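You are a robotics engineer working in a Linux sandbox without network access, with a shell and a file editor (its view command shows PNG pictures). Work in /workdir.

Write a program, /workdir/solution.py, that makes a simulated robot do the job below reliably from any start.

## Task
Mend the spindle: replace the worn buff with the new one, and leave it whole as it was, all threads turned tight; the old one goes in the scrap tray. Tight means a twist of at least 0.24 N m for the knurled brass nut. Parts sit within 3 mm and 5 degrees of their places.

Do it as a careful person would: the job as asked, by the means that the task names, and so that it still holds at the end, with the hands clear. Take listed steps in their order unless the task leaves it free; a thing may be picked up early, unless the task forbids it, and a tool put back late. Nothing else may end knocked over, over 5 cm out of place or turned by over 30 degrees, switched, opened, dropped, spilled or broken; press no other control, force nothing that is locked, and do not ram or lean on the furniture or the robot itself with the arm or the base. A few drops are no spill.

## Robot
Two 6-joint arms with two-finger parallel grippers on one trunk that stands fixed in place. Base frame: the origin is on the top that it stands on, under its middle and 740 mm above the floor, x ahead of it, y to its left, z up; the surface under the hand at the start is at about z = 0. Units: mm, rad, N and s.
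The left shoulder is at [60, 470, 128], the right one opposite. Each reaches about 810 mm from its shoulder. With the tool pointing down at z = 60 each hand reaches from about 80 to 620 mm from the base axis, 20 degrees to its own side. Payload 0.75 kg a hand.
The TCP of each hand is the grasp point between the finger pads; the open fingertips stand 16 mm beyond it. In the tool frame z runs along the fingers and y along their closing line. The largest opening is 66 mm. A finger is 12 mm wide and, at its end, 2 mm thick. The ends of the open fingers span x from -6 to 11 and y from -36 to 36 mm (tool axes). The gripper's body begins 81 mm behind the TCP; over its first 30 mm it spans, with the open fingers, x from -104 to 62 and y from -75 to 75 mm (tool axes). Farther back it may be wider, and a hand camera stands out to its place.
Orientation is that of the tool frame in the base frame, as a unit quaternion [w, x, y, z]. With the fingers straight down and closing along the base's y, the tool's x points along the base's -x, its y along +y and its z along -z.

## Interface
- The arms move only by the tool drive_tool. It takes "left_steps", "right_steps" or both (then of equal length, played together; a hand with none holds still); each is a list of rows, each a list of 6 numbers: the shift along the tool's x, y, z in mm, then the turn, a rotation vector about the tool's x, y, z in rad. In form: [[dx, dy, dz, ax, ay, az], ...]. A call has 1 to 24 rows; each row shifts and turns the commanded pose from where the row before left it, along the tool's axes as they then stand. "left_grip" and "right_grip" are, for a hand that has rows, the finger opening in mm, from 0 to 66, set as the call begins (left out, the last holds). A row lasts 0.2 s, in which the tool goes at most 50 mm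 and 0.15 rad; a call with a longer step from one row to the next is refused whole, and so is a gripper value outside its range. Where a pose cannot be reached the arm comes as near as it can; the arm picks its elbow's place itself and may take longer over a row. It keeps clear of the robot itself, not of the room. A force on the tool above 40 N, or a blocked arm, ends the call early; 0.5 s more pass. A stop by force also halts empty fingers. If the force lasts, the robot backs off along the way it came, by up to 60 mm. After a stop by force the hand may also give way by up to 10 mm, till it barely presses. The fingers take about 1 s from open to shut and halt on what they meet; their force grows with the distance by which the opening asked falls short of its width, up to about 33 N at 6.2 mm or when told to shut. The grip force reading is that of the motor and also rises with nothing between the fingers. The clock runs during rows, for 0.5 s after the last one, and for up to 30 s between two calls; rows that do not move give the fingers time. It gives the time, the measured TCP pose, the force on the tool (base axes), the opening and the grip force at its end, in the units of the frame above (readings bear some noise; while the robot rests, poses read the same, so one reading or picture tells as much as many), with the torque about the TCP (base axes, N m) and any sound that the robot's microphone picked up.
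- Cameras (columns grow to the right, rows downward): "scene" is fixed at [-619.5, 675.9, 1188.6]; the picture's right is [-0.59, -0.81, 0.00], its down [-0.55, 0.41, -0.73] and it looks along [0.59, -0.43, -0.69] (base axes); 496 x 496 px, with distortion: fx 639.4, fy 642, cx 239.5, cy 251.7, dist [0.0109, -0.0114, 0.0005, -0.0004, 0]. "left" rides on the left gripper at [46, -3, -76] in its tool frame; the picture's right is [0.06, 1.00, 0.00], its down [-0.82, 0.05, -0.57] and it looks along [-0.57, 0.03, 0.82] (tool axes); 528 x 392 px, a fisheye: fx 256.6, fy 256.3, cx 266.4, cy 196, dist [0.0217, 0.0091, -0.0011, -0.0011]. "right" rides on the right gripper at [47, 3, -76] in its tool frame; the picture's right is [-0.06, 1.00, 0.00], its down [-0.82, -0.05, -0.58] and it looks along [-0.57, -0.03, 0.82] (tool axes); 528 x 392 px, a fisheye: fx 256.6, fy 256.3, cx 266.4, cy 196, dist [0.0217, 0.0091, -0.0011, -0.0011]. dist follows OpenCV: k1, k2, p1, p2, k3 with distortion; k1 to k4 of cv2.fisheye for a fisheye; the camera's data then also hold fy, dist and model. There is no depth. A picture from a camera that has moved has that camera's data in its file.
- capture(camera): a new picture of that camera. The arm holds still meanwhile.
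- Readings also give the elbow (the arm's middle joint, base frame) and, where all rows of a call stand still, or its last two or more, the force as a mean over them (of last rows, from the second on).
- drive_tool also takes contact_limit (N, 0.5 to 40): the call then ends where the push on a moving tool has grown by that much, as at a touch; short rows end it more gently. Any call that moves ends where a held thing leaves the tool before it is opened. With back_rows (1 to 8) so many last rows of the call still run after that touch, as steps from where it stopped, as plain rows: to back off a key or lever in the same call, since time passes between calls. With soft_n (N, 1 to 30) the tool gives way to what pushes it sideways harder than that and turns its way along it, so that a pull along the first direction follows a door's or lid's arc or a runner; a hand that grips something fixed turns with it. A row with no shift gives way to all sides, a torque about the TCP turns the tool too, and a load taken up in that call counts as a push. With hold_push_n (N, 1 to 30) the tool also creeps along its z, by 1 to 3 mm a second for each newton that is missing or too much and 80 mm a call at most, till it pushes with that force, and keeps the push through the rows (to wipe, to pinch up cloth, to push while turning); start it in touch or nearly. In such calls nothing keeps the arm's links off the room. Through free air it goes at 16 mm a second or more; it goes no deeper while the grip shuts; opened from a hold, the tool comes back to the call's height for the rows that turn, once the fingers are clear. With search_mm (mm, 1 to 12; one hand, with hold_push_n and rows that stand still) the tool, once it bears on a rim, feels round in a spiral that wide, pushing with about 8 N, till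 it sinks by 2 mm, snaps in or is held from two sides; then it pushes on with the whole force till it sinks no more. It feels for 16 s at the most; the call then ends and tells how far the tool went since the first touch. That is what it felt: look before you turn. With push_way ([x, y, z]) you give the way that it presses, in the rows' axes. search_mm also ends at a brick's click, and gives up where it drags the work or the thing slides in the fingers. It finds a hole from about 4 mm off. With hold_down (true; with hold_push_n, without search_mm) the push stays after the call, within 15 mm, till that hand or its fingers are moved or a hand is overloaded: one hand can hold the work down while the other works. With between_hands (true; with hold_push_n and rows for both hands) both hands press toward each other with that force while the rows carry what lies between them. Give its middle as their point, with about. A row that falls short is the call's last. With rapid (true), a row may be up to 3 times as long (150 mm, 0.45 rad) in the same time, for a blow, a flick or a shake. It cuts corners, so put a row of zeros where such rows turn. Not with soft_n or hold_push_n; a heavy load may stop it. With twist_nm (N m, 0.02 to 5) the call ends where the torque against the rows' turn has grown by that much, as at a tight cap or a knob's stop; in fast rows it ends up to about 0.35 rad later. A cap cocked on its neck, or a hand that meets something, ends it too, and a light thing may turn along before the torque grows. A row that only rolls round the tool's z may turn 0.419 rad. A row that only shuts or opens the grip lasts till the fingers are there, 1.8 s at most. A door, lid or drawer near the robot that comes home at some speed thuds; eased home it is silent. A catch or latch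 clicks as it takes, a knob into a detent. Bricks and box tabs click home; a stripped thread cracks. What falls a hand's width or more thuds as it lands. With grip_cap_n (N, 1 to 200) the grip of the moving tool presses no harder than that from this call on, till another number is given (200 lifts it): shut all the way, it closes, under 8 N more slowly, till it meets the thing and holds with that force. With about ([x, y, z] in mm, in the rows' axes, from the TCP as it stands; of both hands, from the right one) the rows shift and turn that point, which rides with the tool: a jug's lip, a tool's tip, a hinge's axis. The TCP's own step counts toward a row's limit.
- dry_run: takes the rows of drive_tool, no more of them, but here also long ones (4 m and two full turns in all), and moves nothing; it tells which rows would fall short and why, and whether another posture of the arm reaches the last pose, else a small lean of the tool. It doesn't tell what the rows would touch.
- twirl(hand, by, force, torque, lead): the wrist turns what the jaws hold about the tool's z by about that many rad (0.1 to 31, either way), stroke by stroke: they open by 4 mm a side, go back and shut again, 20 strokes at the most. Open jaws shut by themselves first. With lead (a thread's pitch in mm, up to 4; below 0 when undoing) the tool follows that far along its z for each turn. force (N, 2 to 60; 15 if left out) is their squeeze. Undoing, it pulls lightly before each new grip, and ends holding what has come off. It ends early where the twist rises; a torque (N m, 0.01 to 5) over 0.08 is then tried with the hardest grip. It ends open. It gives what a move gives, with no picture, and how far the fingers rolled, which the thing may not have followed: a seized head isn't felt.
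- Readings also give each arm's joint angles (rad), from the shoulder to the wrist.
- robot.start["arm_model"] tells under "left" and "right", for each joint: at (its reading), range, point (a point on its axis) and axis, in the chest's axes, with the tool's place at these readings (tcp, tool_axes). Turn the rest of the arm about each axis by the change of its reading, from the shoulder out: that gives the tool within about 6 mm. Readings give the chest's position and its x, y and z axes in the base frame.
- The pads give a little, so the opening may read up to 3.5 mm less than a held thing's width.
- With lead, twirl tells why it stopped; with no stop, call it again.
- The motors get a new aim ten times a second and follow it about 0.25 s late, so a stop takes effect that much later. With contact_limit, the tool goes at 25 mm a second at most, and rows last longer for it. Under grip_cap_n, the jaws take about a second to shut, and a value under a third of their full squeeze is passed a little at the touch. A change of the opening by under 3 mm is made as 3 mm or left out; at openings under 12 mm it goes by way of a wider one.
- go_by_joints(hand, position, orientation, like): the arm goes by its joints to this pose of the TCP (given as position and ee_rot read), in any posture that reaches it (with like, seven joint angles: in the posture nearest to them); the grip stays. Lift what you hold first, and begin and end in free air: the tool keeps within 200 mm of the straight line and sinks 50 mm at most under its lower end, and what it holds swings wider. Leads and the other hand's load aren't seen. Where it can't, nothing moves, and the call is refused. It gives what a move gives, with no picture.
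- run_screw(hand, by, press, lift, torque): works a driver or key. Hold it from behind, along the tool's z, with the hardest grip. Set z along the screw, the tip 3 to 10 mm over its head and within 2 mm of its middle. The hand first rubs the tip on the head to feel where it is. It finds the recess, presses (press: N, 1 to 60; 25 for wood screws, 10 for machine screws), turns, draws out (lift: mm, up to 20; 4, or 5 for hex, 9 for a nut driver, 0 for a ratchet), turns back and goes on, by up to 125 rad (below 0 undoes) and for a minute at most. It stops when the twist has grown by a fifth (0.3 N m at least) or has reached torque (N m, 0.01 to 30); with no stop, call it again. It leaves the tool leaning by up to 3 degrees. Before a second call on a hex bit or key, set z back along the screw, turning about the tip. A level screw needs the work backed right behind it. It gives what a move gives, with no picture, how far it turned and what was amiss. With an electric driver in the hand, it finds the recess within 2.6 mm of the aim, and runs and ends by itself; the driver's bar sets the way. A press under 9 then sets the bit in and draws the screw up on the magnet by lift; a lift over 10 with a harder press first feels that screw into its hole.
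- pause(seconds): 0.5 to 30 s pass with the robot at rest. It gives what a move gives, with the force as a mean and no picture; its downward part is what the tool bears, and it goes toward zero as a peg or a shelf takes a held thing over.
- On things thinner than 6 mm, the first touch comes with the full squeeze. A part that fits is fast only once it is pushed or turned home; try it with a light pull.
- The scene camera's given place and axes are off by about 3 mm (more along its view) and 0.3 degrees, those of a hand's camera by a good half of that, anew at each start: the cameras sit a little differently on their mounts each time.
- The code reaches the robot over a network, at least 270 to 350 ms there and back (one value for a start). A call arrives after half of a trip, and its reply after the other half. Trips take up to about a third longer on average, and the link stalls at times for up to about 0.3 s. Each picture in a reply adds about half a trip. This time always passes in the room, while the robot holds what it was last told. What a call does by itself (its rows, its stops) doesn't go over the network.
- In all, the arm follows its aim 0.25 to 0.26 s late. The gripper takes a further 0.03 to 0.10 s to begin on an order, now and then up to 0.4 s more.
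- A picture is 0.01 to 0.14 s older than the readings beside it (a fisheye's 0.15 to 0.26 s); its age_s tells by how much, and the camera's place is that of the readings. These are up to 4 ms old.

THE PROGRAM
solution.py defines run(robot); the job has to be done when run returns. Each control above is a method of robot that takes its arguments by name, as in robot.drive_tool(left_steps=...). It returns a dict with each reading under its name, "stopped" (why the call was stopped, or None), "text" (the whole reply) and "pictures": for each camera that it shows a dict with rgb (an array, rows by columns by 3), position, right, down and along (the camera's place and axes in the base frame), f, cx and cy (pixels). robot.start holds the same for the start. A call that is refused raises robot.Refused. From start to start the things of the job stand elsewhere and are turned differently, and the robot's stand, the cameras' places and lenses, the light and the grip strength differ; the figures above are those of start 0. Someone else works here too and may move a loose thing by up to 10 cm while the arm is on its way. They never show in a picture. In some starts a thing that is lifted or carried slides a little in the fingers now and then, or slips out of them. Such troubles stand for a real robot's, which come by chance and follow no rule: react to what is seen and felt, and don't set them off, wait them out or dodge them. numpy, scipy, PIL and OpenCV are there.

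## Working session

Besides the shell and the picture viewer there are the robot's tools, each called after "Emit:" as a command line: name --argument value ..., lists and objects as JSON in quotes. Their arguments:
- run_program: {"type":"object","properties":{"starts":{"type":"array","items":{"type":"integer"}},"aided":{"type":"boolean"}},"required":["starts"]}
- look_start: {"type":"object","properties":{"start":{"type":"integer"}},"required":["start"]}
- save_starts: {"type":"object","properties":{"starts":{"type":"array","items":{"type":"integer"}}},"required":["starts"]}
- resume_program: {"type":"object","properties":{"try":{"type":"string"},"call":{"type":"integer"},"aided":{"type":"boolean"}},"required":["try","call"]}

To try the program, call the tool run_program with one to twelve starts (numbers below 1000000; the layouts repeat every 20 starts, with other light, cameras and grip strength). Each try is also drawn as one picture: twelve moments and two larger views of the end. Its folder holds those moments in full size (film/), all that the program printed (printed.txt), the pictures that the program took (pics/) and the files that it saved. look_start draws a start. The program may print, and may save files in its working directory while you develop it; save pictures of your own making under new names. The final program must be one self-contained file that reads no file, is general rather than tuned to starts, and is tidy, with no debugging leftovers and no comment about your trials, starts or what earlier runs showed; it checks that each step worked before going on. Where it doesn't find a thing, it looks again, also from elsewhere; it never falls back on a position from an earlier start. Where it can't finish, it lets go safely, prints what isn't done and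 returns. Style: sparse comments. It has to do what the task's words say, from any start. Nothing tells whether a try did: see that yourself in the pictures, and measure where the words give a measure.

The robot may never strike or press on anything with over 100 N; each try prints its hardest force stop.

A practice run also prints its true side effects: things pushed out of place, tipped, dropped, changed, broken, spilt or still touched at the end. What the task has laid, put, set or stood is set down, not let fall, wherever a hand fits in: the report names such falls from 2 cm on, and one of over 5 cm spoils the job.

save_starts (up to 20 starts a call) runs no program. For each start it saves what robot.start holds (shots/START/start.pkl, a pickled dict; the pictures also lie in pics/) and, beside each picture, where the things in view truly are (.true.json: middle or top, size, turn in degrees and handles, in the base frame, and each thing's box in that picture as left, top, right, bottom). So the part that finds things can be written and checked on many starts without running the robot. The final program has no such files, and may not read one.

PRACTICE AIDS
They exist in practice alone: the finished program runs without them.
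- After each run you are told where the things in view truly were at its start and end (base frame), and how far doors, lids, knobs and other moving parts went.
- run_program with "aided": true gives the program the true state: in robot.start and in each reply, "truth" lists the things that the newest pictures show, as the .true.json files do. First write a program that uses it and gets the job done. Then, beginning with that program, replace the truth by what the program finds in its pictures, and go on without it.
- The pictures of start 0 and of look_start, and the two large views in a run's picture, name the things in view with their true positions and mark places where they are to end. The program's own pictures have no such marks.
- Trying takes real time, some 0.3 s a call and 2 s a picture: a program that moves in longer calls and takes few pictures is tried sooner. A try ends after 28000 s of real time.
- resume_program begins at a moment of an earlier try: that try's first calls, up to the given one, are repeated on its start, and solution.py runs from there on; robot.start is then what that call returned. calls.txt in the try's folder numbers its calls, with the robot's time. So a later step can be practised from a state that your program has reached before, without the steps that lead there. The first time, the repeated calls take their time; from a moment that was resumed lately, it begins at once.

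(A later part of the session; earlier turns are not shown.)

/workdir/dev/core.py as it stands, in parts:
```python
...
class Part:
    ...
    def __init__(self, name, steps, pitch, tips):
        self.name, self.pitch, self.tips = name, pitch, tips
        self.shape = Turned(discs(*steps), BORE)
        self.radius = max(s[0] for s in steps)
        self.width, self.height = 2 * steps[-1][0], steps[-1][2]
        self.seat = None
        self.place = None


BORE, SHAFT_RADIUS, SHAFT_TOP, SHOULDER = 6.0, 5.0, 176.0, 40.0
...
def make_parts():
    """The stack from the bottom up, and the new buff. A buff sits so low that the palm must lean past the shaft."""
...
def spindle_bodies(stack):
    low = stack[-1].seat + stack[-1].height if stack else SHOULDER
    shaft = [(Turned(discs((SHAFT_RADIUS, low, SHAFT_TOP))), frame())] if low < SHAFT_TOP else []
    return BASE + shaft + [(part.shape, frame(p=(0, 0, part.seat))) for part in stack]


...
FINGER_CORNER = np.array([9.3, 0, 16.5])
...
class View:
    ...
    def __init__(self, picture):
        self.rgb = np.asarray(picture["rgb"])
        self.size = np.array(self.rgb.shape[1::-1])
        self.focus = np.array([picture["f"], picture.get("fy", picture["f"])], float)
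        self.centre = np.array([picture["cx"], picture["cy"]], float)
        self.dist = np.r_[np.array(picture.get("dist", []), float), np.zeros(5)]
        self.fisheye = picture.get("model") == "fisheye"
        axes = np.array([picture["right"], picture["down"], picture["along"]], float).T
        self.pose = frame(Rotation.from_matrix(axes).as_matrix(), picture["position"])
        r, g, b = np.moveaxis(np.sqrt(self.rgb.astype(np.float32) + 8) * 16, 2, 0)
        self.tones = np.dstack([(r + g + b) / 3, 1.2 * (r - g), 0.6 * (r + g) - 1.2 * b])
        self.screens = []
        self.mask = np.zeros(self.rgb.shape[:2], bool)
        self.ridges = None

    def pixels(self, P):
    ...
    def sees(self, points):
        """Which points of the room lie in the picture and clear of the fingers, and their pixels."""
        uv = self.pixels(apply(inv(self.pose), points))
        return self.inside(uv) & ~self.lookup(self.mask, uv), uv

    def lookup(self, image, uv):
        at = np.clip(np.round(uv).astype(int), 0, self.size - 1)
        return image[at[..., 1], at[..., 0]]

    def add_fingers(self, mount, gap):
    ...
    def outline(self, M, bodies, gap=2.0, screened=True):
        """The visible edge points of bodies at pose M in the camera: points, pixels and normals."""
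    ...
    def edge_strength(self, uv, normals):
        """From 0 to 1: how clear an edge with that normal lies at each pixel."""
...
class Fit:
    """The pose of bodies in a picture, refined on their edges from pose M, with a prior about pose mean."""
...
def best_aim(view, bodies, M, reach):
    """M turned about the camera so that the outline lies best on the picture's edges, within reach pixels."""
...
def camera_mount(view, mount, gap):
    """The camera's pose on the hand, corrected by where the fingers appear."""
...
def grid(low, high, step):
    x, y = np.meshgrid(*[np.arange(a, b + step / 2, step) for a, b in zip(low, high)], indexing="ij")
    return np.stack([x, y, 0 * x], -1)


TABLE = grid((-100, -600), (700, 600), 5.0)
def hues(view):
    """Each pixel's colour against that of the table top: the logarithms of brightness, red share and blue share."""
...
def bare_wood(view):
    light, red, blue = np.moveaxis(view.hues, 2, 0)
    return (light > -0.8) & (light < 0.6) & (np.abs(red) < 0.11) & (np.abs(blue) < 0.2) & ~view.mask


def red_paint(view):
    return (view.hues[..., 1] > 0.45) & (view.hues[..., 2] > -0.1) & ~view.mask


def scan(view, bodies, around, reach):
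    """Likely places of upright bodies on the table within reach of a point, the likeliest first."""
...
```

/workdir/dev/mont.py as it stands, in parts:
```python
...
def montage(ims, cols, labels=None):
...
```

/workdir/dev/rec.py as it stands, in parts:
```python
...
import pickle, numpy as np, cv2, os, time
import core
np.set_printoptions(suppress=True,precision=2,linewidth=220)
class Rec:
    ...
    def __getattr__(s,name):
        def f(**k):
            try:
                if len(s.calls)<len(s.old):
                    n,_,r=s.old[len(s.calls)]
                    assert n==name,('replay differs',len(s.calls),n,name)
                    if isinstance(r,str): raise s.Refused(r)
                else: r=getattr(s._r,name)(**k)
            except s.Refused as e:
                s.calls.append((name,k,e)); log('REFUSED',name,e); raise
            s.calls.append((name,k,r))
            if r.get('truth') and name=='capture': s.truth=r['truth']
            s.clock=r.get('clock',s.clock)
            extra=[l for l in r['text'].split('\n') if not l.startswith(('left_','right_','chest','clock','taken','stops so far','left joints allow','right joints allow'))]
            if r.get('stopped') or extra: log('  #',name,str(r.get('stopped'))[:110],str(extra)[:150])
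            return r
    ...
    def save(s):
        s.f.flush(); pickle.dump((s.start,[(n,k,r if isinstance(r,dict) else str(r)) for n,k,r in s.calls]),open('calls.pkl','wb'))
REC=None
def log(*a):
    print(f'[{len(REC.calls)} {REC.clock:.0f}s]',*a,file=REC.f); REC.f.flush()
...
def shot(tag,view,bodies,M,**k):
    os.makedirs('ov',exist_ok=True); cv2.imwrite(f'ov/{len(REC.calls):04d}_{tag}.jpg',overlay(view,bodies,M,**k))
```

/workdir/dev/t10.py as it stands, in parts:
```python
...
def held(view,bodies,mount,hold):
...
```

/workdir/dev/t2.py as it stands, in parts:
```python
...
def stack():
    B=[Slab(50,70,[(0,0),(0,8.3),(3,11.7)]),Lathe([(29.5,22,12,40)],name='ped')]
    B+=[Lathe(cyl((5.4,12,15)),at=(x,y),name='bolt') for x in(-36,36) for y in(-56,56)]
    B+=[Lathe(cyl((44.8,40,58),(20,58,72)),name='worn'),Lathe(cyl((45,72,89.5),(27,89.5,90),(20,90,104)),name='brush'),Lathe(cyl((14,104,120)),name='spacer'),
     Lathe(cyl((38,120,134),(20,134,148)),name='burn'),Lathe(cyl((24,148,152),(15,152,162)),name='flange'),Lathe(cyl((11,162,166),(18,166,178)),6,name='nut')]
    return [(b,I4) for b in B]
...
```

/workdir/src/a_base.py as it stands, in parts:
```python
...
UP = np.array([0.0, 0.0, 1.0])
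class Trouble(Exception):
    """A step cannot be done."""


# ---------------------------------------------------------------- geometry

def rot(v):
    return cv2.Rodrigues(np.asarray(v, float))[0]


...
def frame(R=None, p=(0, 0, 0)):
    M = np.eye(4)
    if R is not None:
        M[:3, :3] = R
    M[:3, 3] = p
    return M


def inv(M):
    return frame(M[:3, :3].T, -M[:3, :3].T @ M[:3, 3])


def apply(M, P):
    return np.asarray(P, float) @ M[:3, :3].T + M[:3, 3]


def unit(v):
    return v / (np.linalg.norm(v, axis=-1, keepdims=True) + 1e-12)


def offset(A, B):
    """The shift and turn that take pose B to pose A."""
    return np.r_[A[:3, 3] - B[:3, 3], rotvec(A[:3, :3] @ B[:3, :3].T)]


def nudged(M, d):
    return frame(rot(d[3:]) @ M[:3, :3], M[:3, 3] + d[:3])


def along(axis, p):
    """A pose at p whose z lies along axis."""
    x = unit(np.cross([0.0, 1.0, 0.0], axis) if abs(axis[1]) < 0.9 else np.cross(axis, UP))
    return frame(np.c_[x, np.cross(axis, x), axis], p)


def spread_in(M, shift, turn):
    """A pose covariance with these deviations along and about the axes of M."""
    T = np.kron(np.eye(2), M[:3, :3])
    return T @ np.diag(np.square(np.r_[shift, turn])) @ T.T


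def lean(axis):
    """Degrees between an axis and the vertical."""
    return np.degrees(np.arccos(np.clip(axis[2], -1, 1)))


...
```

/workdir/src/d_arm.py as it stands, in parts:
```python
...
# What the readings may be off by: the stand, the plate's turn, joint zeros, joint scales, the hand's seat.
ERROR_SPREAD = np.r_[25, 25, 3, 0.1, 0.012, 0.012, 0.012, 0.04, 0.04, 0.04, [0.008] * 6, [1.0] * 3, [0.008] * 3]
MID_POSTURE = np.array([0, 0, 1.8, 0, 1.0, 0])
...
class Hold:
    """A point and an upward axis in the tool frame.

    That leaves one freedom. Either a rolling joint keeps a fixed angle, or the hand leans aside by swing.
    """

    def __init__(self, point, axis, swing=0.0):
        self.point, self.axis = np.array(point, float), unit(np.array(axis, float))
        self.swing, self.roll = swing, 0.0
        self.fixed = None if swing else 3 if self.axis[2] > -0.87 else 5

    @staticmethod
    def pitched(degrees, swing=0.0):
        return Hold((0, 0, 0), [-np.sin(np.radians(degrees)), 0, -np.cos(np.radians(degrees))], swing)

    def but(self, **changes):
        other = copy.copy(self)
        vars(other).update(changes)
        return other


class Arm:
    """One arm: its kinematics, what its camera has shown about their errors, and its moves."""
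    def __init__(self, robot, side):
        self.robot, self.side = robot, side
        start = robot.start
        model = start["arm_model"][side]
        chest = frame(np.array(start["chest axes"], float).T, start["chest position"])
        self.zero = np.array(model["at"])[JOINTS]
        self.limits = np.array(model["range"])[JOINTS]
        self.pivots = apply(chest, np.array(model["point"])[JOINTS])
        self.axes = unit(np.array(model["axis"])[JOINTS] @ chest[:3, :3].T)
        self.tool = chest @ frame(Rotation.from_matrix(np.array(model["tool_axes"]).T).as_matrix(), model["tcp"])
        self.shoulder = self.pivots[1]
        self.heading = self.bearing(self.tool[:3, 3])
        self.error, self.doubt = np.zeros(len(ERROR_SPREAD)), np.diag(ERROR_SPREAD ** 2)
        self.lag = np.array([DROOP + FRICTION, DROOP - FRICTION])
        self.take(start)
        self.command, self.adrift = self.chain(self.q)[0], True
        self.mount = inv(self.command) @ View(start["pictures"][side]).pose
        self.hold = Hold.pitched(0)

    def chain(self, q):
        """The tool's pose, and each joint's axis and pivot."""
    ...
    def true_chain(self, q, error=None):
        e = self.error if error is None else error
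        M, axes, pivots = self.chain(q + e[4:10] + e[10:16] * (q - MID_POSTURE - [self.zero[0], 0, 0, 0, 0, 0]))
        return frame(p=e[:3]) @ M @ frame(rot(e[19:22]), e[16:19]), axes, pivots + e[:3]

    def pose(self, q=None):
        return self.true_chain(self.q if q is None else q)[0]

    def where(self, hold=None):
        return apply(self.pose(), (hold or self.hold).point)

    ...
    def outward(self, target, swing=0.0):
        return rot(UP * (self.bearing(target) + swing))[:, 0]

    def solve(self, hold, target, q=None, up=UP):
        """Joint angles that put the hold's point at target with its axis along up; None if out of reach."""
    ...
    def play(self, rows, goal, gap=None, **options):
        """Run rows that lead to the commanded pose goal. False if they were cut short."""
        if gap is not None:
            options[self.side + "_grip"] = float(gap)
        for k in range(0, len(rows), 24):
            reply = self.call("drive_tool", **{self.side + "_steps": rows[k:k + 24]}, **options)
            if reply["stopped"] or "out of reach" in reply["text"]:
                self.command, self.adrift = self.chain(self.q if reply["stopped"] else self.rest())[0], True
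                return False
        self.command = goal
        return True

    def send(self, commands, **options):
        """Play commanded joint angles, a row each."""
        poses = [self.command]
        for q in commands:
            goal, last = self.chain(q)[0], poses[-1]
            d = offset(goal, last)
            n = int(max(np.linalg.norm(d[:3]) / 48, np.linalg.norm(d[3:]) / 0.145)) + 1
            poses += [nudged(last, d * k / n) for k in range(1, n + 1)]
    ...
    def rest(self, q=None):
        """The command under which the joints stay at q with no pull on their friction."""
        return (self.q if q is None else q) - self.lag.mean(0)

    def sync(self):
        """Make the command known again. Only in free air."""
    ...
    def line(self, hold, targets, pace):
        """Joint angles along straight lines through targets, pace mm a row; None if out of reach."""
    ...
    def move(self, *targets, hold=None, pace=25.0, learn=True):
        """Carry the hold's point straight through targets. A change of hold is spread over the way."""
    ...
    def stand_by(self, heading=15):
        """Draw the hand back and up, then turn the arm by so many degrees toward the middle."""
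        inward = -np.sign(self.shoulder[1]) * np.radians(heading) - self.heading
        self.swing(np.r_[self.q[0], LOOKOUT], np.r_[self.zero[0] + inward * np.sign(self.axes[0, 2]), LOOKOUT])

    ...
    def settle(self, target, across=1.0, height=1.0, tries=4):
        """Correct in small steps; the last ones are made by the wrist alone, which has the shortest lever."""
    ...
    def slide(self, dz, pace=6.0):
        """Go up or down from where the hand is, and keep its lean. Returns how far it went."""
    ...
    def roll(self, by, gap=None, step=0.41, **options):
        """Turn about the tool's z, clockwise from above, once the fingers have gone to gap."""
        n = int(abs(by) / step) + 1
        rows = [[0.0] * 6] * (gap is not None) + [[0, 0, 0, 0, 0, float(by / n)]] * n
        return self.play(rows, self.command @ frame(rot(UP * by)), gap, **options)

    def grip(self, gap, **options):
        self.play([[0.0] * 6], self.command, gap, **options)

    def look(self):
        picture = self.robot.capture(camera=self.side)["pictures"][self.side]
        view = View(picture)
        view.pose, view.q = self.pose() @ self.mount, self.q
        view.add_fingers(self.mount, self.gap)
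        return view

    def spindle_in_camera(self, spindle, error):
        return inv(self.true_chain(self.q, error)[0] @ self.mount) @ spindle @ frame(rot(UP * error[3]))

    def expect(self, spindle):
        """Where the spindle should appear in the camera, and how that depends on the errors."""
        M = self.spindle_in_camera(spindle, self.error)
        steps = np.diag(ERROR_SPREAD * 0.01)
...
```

```bash
cd /workdir
cat >> src/b_things.py <<'E'


# Where on the pads a part's axis should pass, for each pitch of the hand, and how near the shoulder that pitch works.
PADS = {0: (1, 0, 8), 20: (3.5, 0, 8), 42: (7, 0, 14)}
NEAREST = {0: 150, 20: 205, 42: 250}
TRAY_HALF, TRAY_RIM, TRAY_FLOOR = np.array([75.0, 85.0]), 35.0, 4.0
E
cat >> src/c_vision.py <<'E'


def fit_upright(view, bodies, place, doubt=10.0):
    C = inv(view.pose)
    return Fit(view, bodies, C @ frame(p=place), spread_in(C, [doubt] * 2 + [doubt / 2], [doubt / 200] * 3),
               widths=(4, 3, 2, 1.5, 1.2, 1.2))


def ring_of(radius, z=0.0):
    a = np.arange(24) * np.pi / 12
    return np.c_[radius * np.cos(a), radius * np.sin(a), np.full(24, z)]


def fit_held(view, part, mount, hold):
    """The part between the fingers. It may have slid on the pads and pivoted about their closing line."""
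    bodies, C, pivot = [(part.shape, frame())], inv(mount), np.array([3.0, 0, 10])
    shifts = grid((-7, -7), (7, 7), 0.75).reshape(-1, 1, 3)[..., [0, 2, 1]]
    tilts, starts, scores = np.radians(np.arange(-30, 31, 3)), [], []
    for tilt in tilts:
        R = rot([0, tilt, 0])
        T = frame(R, pivot - R @ pivot) @ along(hold.axis, hold.point)
        P, _, normals = view.outline(C @ T, bodies, 3.0)
        score = view.edge_strength(view.pixels(apply(C, apply(T, P) + shifts)), normals).sum(1) / max(len(P), 20)
        starts.append(C @ frame(p=shifts[score.argmax(), 0]) @ T)
        scores.append(score.max())
    padded = np.r_[0, scores, 0]
    peaks = [k for k in np.argsort(scores)[::-1] if scores[k] >= max(padded[k], padded[k + 2])][:3]
    fits = [(Fit(view, bodies, M, spread_in(C, (3, 1, 3), (0.03, 0.12, 0.03)), widths=(2, 1.5, 1.2, 1.2)), tilt)
            for M, tilt in [(starts[k], tilts[k]) for k in peaks] + [(C @ along(hold.axis, hold.point), 0)]]
    return max(fits, key=lambda f: f[0].support - 0.3 * abs(f[1]))[0]


def tray_middle(view):
    """The middle of the red tray, where all of it is in the picture."""
    red, foot = red_paint(view), True
    for z in (0, TRAY_RIM):
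        seen, uv = view.sees(TABLE + UP * z)
        foot = foot & seen & view.lookup(red, uv)
    count, labels, stats, _ = cv2.connectedComponentsWithStats(foot.astype(np.uint8))
    if count > 1:
        cells = TABLE[labels == 1 + stats[1:, cv2.CC_STAT_AREA].argmax()]
        middle, size, _ = cv2.minAreaRect(cells[:, :2].astype(np.float32))
        if np.abs(np.sort(size) + 3 - 2 * TRAY_HALF).max() < 16:
            return np.r_[middle, 0]
    return None
E
python3 - <<'E'
s=open('/workdir/src/c_vision.py').read()
s=s.replace("        self.ridges = None\n","        self.ridges = self.hues = self.q = None\n")
open('/workdir/src/c_vision.py','w').write(s)
s=open('/workdir/src/a_base.py').read()
s=s.replace('''    """A step cannot be done."""
''','''    """A step cannot be done."""


class Slipped(Trouble):
    """The part has left the fingers."""
''')
s=s.replace('''def lean(axis):''','''def apart(a, b):
    """The distance as seen from above."""
    return np.linalg.norm(np.asarray(a)[..., :2] - np.asarray(b)[..., :2], axis=-1)


def lean(axis):''')
open('/workdir/src/a_base.py','w').write(s)
s=open('/workdir/src/d_arm.py').read()
s=s.replace('''        view.add_fingers(self.mount, self.gap)
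        return view
''','''        view.add_fingers(self.mount, self.gap)
        view.hues = hues(view)
        return view

    def reckon_again(self, view):
        """An earlier picture, placed by what has been learnt since."""
        view.pose = self.pose(view.q) @ self.mount
        return view
''')
s=s.replace('''    def but(self, **changes):''','''    @staticmethod
    def on(part, pitch=None, swing=0.0):
        """The hold whose point is the middle of the part's underside."""
        pitch = part.pitch if pitch is None else pitch
        hold, pad = Hold.pitched(pitch, swing), np.array(PADS[pitch], float)
        return hold.but(point=pad - hold.axis * (part.tips + (pad - FINGER_CORNER) @ hold.axis))

    def but(self, **changes):''')
s=s.replace("        self.hold = Hold.pitched(0)\n","        self.hold, self.held, self.views = Hold.pitched(0), None, []\n")
s=s.replace("np.r_[25, 25, 3, 0.1,","np.r_[30, 30, 3, 0.1,")
s=s.replace('''            if reply["stopped"] or "out of reach" in reply["text"]:
                self.command, self.adrift = self.chain(self.q if reply["stopped"] else self.rest())[0], True
                return False
        self.command = goal
        return True
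''','''            if reply["stopped"] or "out of reach" in reply["text"]:
                self.command, self.adrift = self.chain(self.q if reply["stopped"] else self.rest())[0], True
                self.check_grip()
                return False
        self.command = goal
        self.check_grip()
        return True

    def check_grip(self):
        if self.held and (self.gap < self.held.width - 9 or "left the tool" in (self.reply["stopped"] or "")):
            part, self.held = self.held, None
            raise Slipped(f"the {part.name} slipped out of the fingers")
''')
s=s.replace('''    def look(self):''','''    def take_hold(self, part):
        """Shut the fingers; False if it is not the part's width that stops them."""
        self.grip(0)
        self.held = part if -7 < self.gap - part.width < 2 else None
        return self.held is not None

    def let_go(self, gap):
        self.held = None
        self.send([self.rest()])
        self.grip(gap)

    def look(self):''')
open('/workdir/src/d_arm.py','w').write(s)
s=open('/workdir/src/b_things.py').read()
s=s.replace("        self.seat = None\n        self.place = None\n","        self.opening = min(66, self.width + 22)\n        self.seat = self.place = None\n")
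open('/workdir/src/b_things.py','w').write(s)
E
cat > src/e_job.py <<'E'


# ---------------------------------------------------------------- the job

CARRY = SHAFT_TOP + 13
THREAD_LEAD, SWEEP = 1.5, 2.8
STROKE = THREAD_LEAD * SWEEP / np.pi
FEELERS = np.vstack([np.zeros((2, 3)), ring_of(1.1)[::4][[0, 3, 1, 4, 2, 5]], ring_of(2.2)[1::2]])


class Job:
    def __init__(self, robot):
        self.robot = robot
        self.arms = self.left, self.right = Arm(robot, "left"), Arm(robot, "right")
        self.stack, self.new = make_parts()
        self.nut, self.worn = self.stack[-1], self.stack[0]
        self.parts = self.stack + [self.new]
        self.spindle = self.foot = self.tray = self.busy = None
        self.trained = []

    def run(self):
        self.survey()
        near = min(self.arms, key=lambda arm: apart(arm.shoulder, self.foot))
        upper = self.stack[1:]
        self.use(self.left)
        self.within_reach(self.left, self.new)
        for part in upper[::-1]:
            self.bring(near, part, self.park)
        self.bring(self.right, self.worn, self.scrap)
        self.bring(self.left, self.new, self.mount)
        for part in upper:
            self.bring(near, part, self.mount)
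        self.use(None)

    def bring(self, arm, part, deliver):
        self.use(arm)
        note("==", part.name, deliver.__name__)  #dev
        if part is self.nut and part in self.stack:
            self.unscrew(arm)
        elif part in self.stack:
            self.draw_off(arm, part)
        else:
            self.within_reach(arm, part)
            self.pick(arm, part)
        deliver(arm, part)

    # ------------------------------------------------------------ finding things

    def survey(self):
        """Look over the table with both hands, and find the spindle, the new buff and the tray."""
        for arm in self.arms:
            arm.sync()
            for heading in (75, 45, 15):
                arm.stand_by(heading)
                arm.views.append(arm.look())
            mounts = [camera_mount(view, arm.mount, arm.gap) for view in arm.views]
            best = max(support for _, support in mounts)
            good = [offset(mount, arm.mount) for mount, support in mounts if support > 0.85 * best]
            note("mount", [round(s, 2) for _, s in mounts], np.median(good, 0)[:3], np.ptp(good, axis=0)[:3])  #dev
            arm.mount = nudged(arm.mount, np.median(good, 0))
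        bodies, sightings = spindle_bodies(self.stack), []
        for arm in self.arms:
            for view in map(arm.reckon_again, arm.views):
                fits = [fit_upright(view, bodies, place, 15) for place in scan(view, bodies, [250, 0, 0], 250)[:3]]
                fit = max(fits, key=lambda f: f.support * (f.count > 600), default=None)
                if fit and fit.support > 0.6 and fit.count > 600:
                    sightings.append((arm, view, fit))
                    break
        if not sightings:
            raise Trouble("the spindle was not found")
        self.foot = np.mean([apply(view.pose, fit.pose[:3, 3]) for _, view, fit in sightings], 0) * [1, 1, 0]
        self.spindle = frame(p=self.foot)
        for arm, view, fit in sightings:
            arm.learn(self.spindle, fit, view.q)
        for view in map(self.left.reckon_again, self.left.views):
            if self.new.place is None:
                self.new.place = self.search(view, self.new, np.array([200, 200, 0]), 250)
        trays = [tray_middle(self.right.reckon_again(view)) for view in self.right.views]
        self.tray = next((tray for tray in trays if tray is not None), None)
        note("survey", self.foot, self.new.place, trays)  #dev
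        if self.new.place is None or self.tray is None:
            raise Trouble("the new buff or the tray was not found")

    def sight(self, arm, view=None):
        """Find the spindle in a picture and learn from it. Gives its pose as the arm reckons from here, or None."""
        view, bodies = view or arm.look(), spindle_bodies(self.stack)
        M, J = arm.expect(self.spindle, arm.q)
        spread = 4 * J @ arm.doubt @ J.T + np.diag([1.5] * 3 + [0.006] * 3) ** 2
        for reach in (0, 8, 30):
            fit = Fit(view, bodies, best_aim(view, bodies, M, reach) if reach else M, spread, M)
            if fit.support > 0.68 or reach == 8 and fit.support > 0.55:
                break
        note("sight", "%.2f/%d" % (fit.support, fit.count), view.pose[:3, :3] @ (apply(fit.pose, UP * 170) - apply(M, UP * 170)), "q45", arm.q[3:5], reach)  #dev
        snap("s", view, bodies, fit.pose)  #dev
        if fit.support < 0.5 or fit.count < 40:
            return None
        if abs(arm.q[4]) > 0.25:
            arm.learn(self.spindle, fit, arm.q)
        return view.pose @ fit.pose

    def confirm(self, view, part, place, doubt=10.0):
        """Where the part stands on the table, if it does so about at place; else None."""
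        fit = fit_upright(view, [(part.shape, frame())], place, doubt)
        M = view.pose @ fit.pose
        seen, uv = view.sees(apply(M, ring_of(part.radius + 22)))
        wood = view.lookup(bare_wood(view), uv)[seen].sum() / max(seen.sum(), 8)
        note("confirm", part.name, "%.2f/%d wood %.2f" % (fit.support, fit.count, wood), M[:3, 3] - place, "z %.1f tilt %.1f" % (M[2, 3], lean(M[:3, 2])))  #dev
        snap("t", view, [(part.shape, frame())], fit.pose)  #dev
        if fit.support < 0.6 or fit.count < 3 * part.radius or wood < 0.4 or lean(M[:3, 2]) > 8:
            return None
        return M[:3, 3]

    def search(self, view, part, around, reach):
        others = [p.place for p in self.parts if p is not part and p.place is not None] + [self.foot]
        places = [p for p in scan(view, [(part.shape, frame())], around, reach) if apart(others, p).min() > 35]
        return next((p for p in (self.confirm(view, part, place) for place in places[:6]) if p is not None), None)

    def spot(self, arm, part):
        """Look for a part on the table from close by."""
        view, bodies = arm.look(), [(part.shape, frame())]
        place = self.confirm(view, part, part.place, 5)
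        if place is None:
            aimed = view.pose @ best_aim(view, bodies, inv(view.pose) @ frame(p=part.place), 30)
            place = self.confirm(view, part, aimed[:3, 3], 8)
        if place is not None:
            part.place = place
        return place is not None

    def check_hold(self, arm, part):
        """Measure how the part sits in the fingers. Gives the picture, with the part as a thing in the way."""
        view = arm.look()
        fit = fit_held(view, part, arm.mount, arm.hold)
        T = arm.mount @ fit.pose
        note("held", part.name, "%.2f/%d" % (fit.support, fit.count), T[:3, 3] - arm.hold.point, np.degrees(np.cross(arm.hold.axis, T[:3, 2])), "gap", arm.gap)  #dev
        snap("h", view, [(part.shape, frame())], fit.pose)  #dev
        if fit.support > 0.5:
            arm.hold = arm.hold.but(point=T[:3, 3], axis=T[:3, 2])
        view.screens.append((part.shape, inv(arm.mount) @ along(arm.hold.axis, arm.hold.point)))
        return view

    def free_spot(self, arm, part):
        """A place on bare table where the arm can set the part down and take it up again."""
        bare = np.zeros(TABLE.shape[:2], bool)
        for view in map(arm.reckon_again, arm.views):
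            seen, uv = view.sees(TABLE)
            bare |= seen & view.lookup(bare_wood(view), uv)
        bare = cv2.morphologyEx(bare.astype(np.uint8), cv2.MORPH_CLOSE, np.ones((3, 3), np.uint8)) > 0
        low = bare.copy()
        for middle, radius in ((self.foot, 110), (self.tray, 135), (arm.shoulder, 200), (self.first_place, 75)):
            low |= apart(TABLE, middle) < radius
        clear, open_air = (5 * cv2.distanceTransform(m.astype(np.uint8), cv2.DIST_L2, 5) for m in (bare, low))
        out = unit((TABLE - arm.shoulder) * [1, 1, 0])
        room = [clear - max(part.radius + 20, 55), apart(TABLE, arm.shoulder) - NEAREST[part.pitch] - 30]
        for back in (-40, 0, 60, 120, 180, 240):
            under = TABLE - back * out
            i, j = np.moveaxis(np.round((under - TABLE[0, 0]) / 5).astype(int)[..., :2], -1, 0)
            room.append(open_air[i.clip(0, len(TABLE) - 1), j.clip(0, TABLE.shape[1] - 1)] - (65 if back < 150 else 40))
            room.append(apart(under, self.foot) - (140 if back >= 0 else 115))
        for other in self.parts:
            if other is not part and other.place is not None:
                room.append(apart(TABLE, other.place) - max(part.radius + other.radius + 20, max(part.radius, other.radius) + 60))
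        merit = 4 * np.minimum(np.min(room, 0), 15) - apart(TABLE, self.foot) / 4 - apart(TABLE, arm.shoulder) / 20
        merit[np.min(room, 0) < -10] = -np.inf
        for k in np.argsort(-merit, axis=None)[:np.isfinite(merit).sum():3]:
            spot = TABLE.reshape(-1, 3)[k]
            if arm.solve(Hold.on(part), spot + UP * (CARRY + 12)) is not None:
                note("spot", spot, "room %.0f" % np.min(room, 0).ravel()[k])  #dev
                return spot
        raise Trouble(f"there is no room on the table for the {part.name}")

    # ------------------------------------------------------------ getting about

    def use(self, arm):
        """Send the other arm out of the way. An arm's first use begins with a few looks at the spindle."""
        if self.busy not in (None, arm):
            self.rise(self.busy)
            self.busy.stand_by()
        self.busy = arm
        if arm and arm not in self.trained:
            self.trained.append(arm)
            for back, z, pitch in ((120, 280, 10), (90, 135, 35), (50, 215, 20)):
                target = self.foot - back * arm.outward(self.foot) + UP * z
                holds = [Hold.pitched(p) for p in range(pitch, 60, 8)]
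                arm.move(target, hold=next((h for h in holds if arm.solve(h, target + UP * 15) is not None), holds[-1]))
                arm.views.append(arm.look())
                self.sight(arm, arm.views[-1])

    def rise(self, arm):
        if arm.where()[2] < CARRY - 4:
            arm.move(np.r_[arm.where()[:2], CARRY])

    def travel(self, arm, target, hold=None):
        """Go to target: straight if it is near by, else up, across and down."""
        if arm.adrift:
            arm.sync()
        hold, here = hold or arm.hold, arm.where()
        if apart(here, target) > 60 or hold.axis @ arm.hold.axis < 0.98:
            self.rise(arm)
            arm.move(np.r_[target[:2], max(target[2], CARRY)], target, hold=hold)
        else:
            arm.move(np.r_[target[:2], max(target[2], here[2])], target, hold=hold)

    # ------------------------------------------------------------ on the table

    def within_reach(self, arm, part):
        """A part that lies too near the shoulder for its grip is moved outward with a steeper one."""
        far = apart(part.place, arm.shoulder)
        self.first_place = self.new.place if self.new.place is not None else self.first_place
        if far < NEAREST[part.pitch]:
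            self.pick(arm, part, 20 if far > NEAREST[20] else 0)
            self.park(arm, part)

    def pick(self, arm, part, pitch=None):
        for _ in range(4):
            self.travel(arm, part.place + UP * 45, Hold.on(part, pitch))
            arm.grip(part.opening)
            if not self.spot(arm, part):
                raise Trouble(f"the {part.name} is not where it was")
            arm.move(part.place + UP * 18, pace=12)
            if not self.spot(arm, part):
                continue
            arm.move(part.place, pace=8)
            arm.settle(part.place, 1.5, 1.0, 2)
            state(arm, part.place, "at")  #dev
            if arm.take_hold(part):
                part.place = None
                arm.move(arm.where() + UP * 25, pace=8)
                self.check_hold(arm, part)
                return
            arm.let_go(part.opening)
        raise Trouble(f"the {part.name} could not be gripped")

    def lower(self, arm, target):
        """Go down till the held part rests at about target. Gives how far above target it stopped."""
        for depth in (6, 11, 16):
            arm.move(target - UP * depth, pace=6, learn=False)
            state(arm, target, "lowered")  #dev
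            if arm.where()[2] > target[2] - depth + 3.5:
                break
        return arm.where()[2] - target[2]

    def set_down(self, arm, part, spot, hold=None):
        self.travel(arm, spot + UP * 15, hold)
        self.check_hold(arm, part)
        if self.lower(arm, spot) > 9:
            raise Trouble(f"something is in the way of the {part.name}")
        part.place = arm.where()
        arm.let_go(part.opening)
        arm.move(arm.where() + UP * 45, pace=12)

    def park(self, arm, part):
        self.set_down(arm, part, self.free_spot(arm, part))
        if not self.spot(arm, part):
            raise Trouble(f"the {part.name} does not stand where it was put")

    def scrap(self, arm, part):
        far = apart(self.tray, arm.shoulder)
        swing = 0.0 if far > NEAREST[42] else 0.6 if far > 215 else 1.5
        self.set_down(arm, part, self.tray + UP * TRAY_FLOOR, Hold(arm.hold.point, arm.hold.axis, swing))
        self.spot(arm, part)

    # ------------------------------------------------------------ on the shaft

    def draw_off(self, arm, part):
        self.travel(arm, self.foot + UP * (CARRY - 3), Hold.on(part))
        arm.grip(part.opening)
        self.sight(arm)
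        arm.move(self.foot + UP * (part.seat + 18), pace=15)
        for _ in range(3):
            seen = self.sight(arm)
            seat = apply(self.spindle if seen is None else seen, UP * part.seat)
            arm.move(seat, pace=8)
            arm.settle(seat, 1.5, 1.0, 2)
            state(arm, seat, "at")  #dev
            if arm.take_hold(part):
                break
            arm.let_go(part.opening)
            arm.move(seat + UP * 18, pace=8)
        else:
            raise Trouble(f"the {part.name} could not be gripped")
        self.stack.pop()
        arm.move(seat + UP * 18, self.foot + UP * max(SHAFT_TOP - 10, part.seat + 18), self.foot + UP * CARRY, pace=8, learn=False)
        state(arm, self.foot, "lifted")  #dev
        self.check_hold(arm, part)
        if arm.where()[2] < SHAFT_TOP + 6:
            raise Trouble(f"the {part.name} does not come off")

    def find_shaft(self, arm, part):
        """Bring the bore over the shaft and down onto it; after a miss, try close by."""
        self.travel(arm, self.foot + UP * CARRY)
        for aside in FEELERS:
            self.sight(arm, self.check_hold(arm, part))
            aim = self.foot + aside + UP * (SHAFT_TOP + 3)
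            arm.settle(aim, 0.35, 1.2, 6)
            state(arm, self.foot, "hover")  #dev
            arm.slide(SHAFT_TOP - 3 - arm.where()[2], 3)
            state(arm, self.foot, "  slid")  #dev
            arm.slide(-4.5, 3)
            state(arm, self.foot, "  slid")  #dev
            if arm.where()[2] < SHAFT_TOP - 3.2:
                return
            arm.slide(7)
        raise Trouble(f"the {part.name} does not go onto the shaft")

    def mount(self, arm, part):
        self.find_shaft(arm, part)
        if part is self.nut:
            return self.screw_on(arm)
        seat = self.foot + UP * part.seat
        arm.move(seat + UP * 8, pace=8, learn=False)
        state(arm, seat, "sunk")  #dev
        if self.lower(arm, seat) > 4:
            raise Trouble(f"the {part.name} does not go down to its seat")
        arm.let_go(part.opening)
        self.stack.append(part)
        arm.hold = Hold.on(part)
        arm.move(arm.where() + UP * 20, self.foot + UP * CARRY, pace=12)
        if self.sight(arm) is None:
            raise Trouble(f"the {part.name} does not sit as it should")

    # ------------------------------------------------------------ the nut

    def regrip_nut(self, arm, roll, z):
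        """Open, wind the wrist to roll and centre the fingers on the nut, whose underside is about at z."""
        nut, arm.held = self.nut, None
        arm.roll(arm.q[5] - roll, nut.opening - 6)
        arm.hold = Hold.on(nut).but(roll=arm.q[5])
        view, bodies = arm.look(), [(nut.shape, frame())]
        C = inv(view.pose)
        fits = [Fit(view, bodies, C @ frame(p=self.foot + UP * (z + dz)), spread_in(C, (0.7, 0.7, 3), [0.01] * 3),
                    widths=(2, 1.5, 1.2, 1.2)) for dz in (0, -2, 2)]
        fit = max(fits, key=lambda f: f.support)
        place = apply(view.pose, fit.pose[:3, 3]) if fit.support > 0.5 else self.foot + UP * z
        note("nut", "%.2f" % fit.support, place - self.foot, "hand", arm.where() - place, "exp %.1f" % z)  #dev
        snap("n", view, bodies, fit.pose)  #dev
        arm.settle(place, 1.2, 1.2, 2)
        return place[2]

    def unscrew(self, arm):
        nut = self.nut
        self.travel(arm, self.foot + UP * (CARRY - 3), Hold.on(nut))
        arm.grip(nut.opening - 6)
        self.sight(arm)
        arm.move(self.foot + UP * nut.seat, pace=8)
        z = nut.seat
        for _ in range(14):
            z = self.regrip_nut(arm, -SWEEP, z) + STROKE
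            arm.roll(-2 * SWEEP, 0)
            state(arm, self.foot, "stroke")  #dev
            if z > nut.seat + 6:
                if arm.slide(7) > 4.5:
                    break
                state(arm, self.foot, "  pulled")  #dev
                arm.send([arm.rest()])
        else:
            raise Trouble("the nut does not come off")
        arm.held = self.stack.pop()
        arm.slide(CARRY - arm.where()[2])
        arm.roll(arm.q[5])
        arm.hold = Hold.on(nut)
        self.check_hold(arm, nut)

    def screw_on(self, arm):
        raise Trouble("not yet")


def run(robot):
    Job(robot).run()
E
python3 - <<'E'
s=open('/workdir/src/d_arm.py').read()
a=s.index('    def spindle_in_camera(')
s=s[:a]+'''    def spindle_in_camera(self, spindle, q, error):
        return inv(self.true_chain(q, error)[0] @ self.mount) @ spindle @ frame(rot(UP * error[3]))

    def expect(self, spindle, q):
        """Where the spindle should appear in the camera, and how that depends on the errors."""
        M = self.spindle_in_camera(spindle, q, self.error)
        steps = np.diag(ERROR_SPREAD * 0.01)
        J = np.array([offset(self.spindle_in_camera(spindle, q, self.error + s), M) / s.sum() for s in steps]).T
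        return M, J

    def learn(self, spindle, fit, q):
        """A Kalman step on the errors, from one sighting of the spindle."""
        noise = 6 * np.linalg.inv(fit.info + np.diag([1e-4] * 3 + [1.0] * 3)) + np.diag([0.2] * 3 + [0.0012] * 3) ** 2
        before = self.error
        for _ in range(2):
            M, J = self.expect(spindle, q)
            gain = self.doubt @ J.T @ np.linalg.inv(J @ self.doubt @ J.T + noise)
            self.error = before + gain @ (offset(fit.pose, M) + J @ (self.error - before))
        self.doubt = self.doubt - gain @ J @ self.doubt + np.diag(ERROR_SPREAD * 0.004) ** 2
'''
open('/workdir/src/d_arm.py','w').write(s)
E
cat > dev/build.py <<'E'
import glob,sys,re
code=''.join(open(f).read() for f in sorted(glob.glob('/workdir/src/*.py')))
open('/workdir/dev/core.py','w').write(code+'\nfrom rec import note, snap, state\n')
if 'final' in sys.argv:
    open('/workdir/solution.py','w').write(''.join(l for l in code.splitlines(True) if not l.rstrip().endswith('#dev')))
else:
    rp=[a for a in sys.argv[1:]]
    open('/workdir/solution.py','w').write(f'''import sys; sys.path.insert(0,'/workdir/dev')
import core, rec
def run(robot):
    rec.guarded(robot,{(rp[0],int(rp[1])) if rp else None},core.run)
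''')
E
python3 - <<'E'
s=open('/workdir/dev/rec.py').read()
s=s.replace("import core\n","")
s+='''
note=log
def snap(tag,view,bodies,M):
    if len(REC.calls)>=len(REC.old): shot(tag,view,bodies,M)
def state(a,s,tag=''):
    import core
    r=a.reply; k=a.side
    log(tag,a.where()-s,'tilt %.1f'%core.lean(a.pose()[:3,:3]@a.hold.axis),'gap',a.gap,'Fz',r[k+'_wrist_force'][2],'Mz',r[k+'_moment'][2],'q6 %.2f'%a.q[5])
def guarded(robot,replay,fn):
    import traceback
    robot=Rec(robot,replay)
    try: fn(robot); log('END')
    except Exception as e:
        log('FAILED',traceback.format_exc()[-500:]); print('FAILED',repr(e))
        try: robot.capture(camera='scene')
        except Exception: pass
    finally: robot.save()
'''
s=s.replace("""            if r.get('truth') and name=='capture': s.truth=r['truth']
""","""            if r.get('truth') and name=='capture':
                s.truth=r['truth']
                with open('truth.txt','a') as g: print(len(s.calls),'; '.join('%s %s t%s'%(t['name'].split()[-1] if 'worn' not in t['name'] else 'worn',[int(c) for c in t['centre']],t['tilt']) for t in s.truth if 'centre' in t),file=g)
""")
open('/workdir/dev/rec.py','w').write(s)
E
python3 dev/build.py
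cat > dev/t13.py <<'E'
# offline: survey + parking plan on the recorded lookouts
import sys,os,glob; sys.path.insert(0,'/workdir/dev')
import core, rec; from core import *
from mont import montage
os.makedirs('/tmp/w',exist_ok=True); ds=sorted(glob.glob('/workdir/runs/010_*')); os.chdir('/tmp/w'); ims=[]
for d in ds:
    class R:
        start=None
        class Refused(Exception): pass
    r=rec.Rec(R,(os.path.basename(d),99)); j=Job(r); j.survey(); j.first_place=j.new.place
    tr={t['name']:np.array(t['centre']) for t in r.start['truth'] if 'centre' in t}; e=j.foot-tr['clamping flange']
    near=min(j.arms,key=lambda a:apart(a.shoulder,j.foot))
    msg='%s %s foot %.0f buff %.0f tray %.0f'%(d[18:],near.side,apart(e,0*e),apart(j.new.place-e,tr['buff']),apart(j.tray-e,tr['scrap tray']))
    try:
        if apart(j.new.place,j.left.shoulder)<250: j.new.place=j.free_spot(j.left,j.new); msg+=' relay'
        for p in j.stack[:0:-1]: p.place=j.free_spot(near,p)
    except Trouble as t: msg+=' '+str(t)
    print(msg,[l.split()[-1] for l in open('trace.txt') if 'spot' in l])
    v=near.reckon_again(near.views[0]); im=np.zeros(TABLE.shape[:2]+(3,),np.uint8)
    for v in near.views[::-1]:
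        seen,uv=near.reckon_again(v).sees(TABLE); w=seen&(v.lookup(bare_wood(v),uv)|(im.sum(2)==0)); im[w]=v.lookup(v.rgb,uv)[w][:,::-1]
    im=cv2.resize(im,None,fx=2,fy=2)
    for p in j.parts:
        if p.place is not None: cv2.circle(im,(int((p.place[1]+600)*.4),int((p.place[0]+100)*.4)),int(p.radius*.4),(0,255,0) if p is not j.new else (255,255,0),2)
    ims.append(im)
cv2.imwrite('/workdir/view/a.png',montage(ims,4,[d[18:] for d in ds]))
E
python3 dev/t13.py; grep mount /tmp/w/trace.txt
```

```text
[7 13s] mount [0.0, 0.4, 0.43] [-3.86  3.   -1.35] [3.94 2.09 0.75]/workdir/dev/core.py:411: RuntimeWarning: Mean of empty slice.
  score = view.edge_strength(view.pixels(apply(M, P) + shifts), normals).mean(1)
numpy/_core/_methods.py:136: RuntimeWarning: invalid value encountered in divide
  ret = um.true_divide(
numpy/_core/fromnumeric.py:3860: RuntimeWarning: Mean of empty slice.
  return _methods._mean(a, axis=axis, dtype=dtype,
numpy/_core/_methods.py:144: RuntimeWarning: invalid value encountered in scalar divide
  ret = ret.dtype.type(ret / rcount)
Traceback (most recent call last):
  File "/workdir/dev/t13.py", line 10, in <module>
    r=rec.Rec(R,(os.path.basename(d),99)); j=Job(r); j.survey(); j.first_place=j.new.place
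                                                     ~~~~~~~~^^
  File "/workdir/dev/core.py", line 870, in survey
    note("mount", [round(s, 2) for _, s in mounts], np.median(good, 0)[:3], np.ptp(good, axis=0)[:3])  #dev
                                                    ~~~~~~~~~~~~~~~~~~^^^^
IndexError: invalid index to scalar variable.
```

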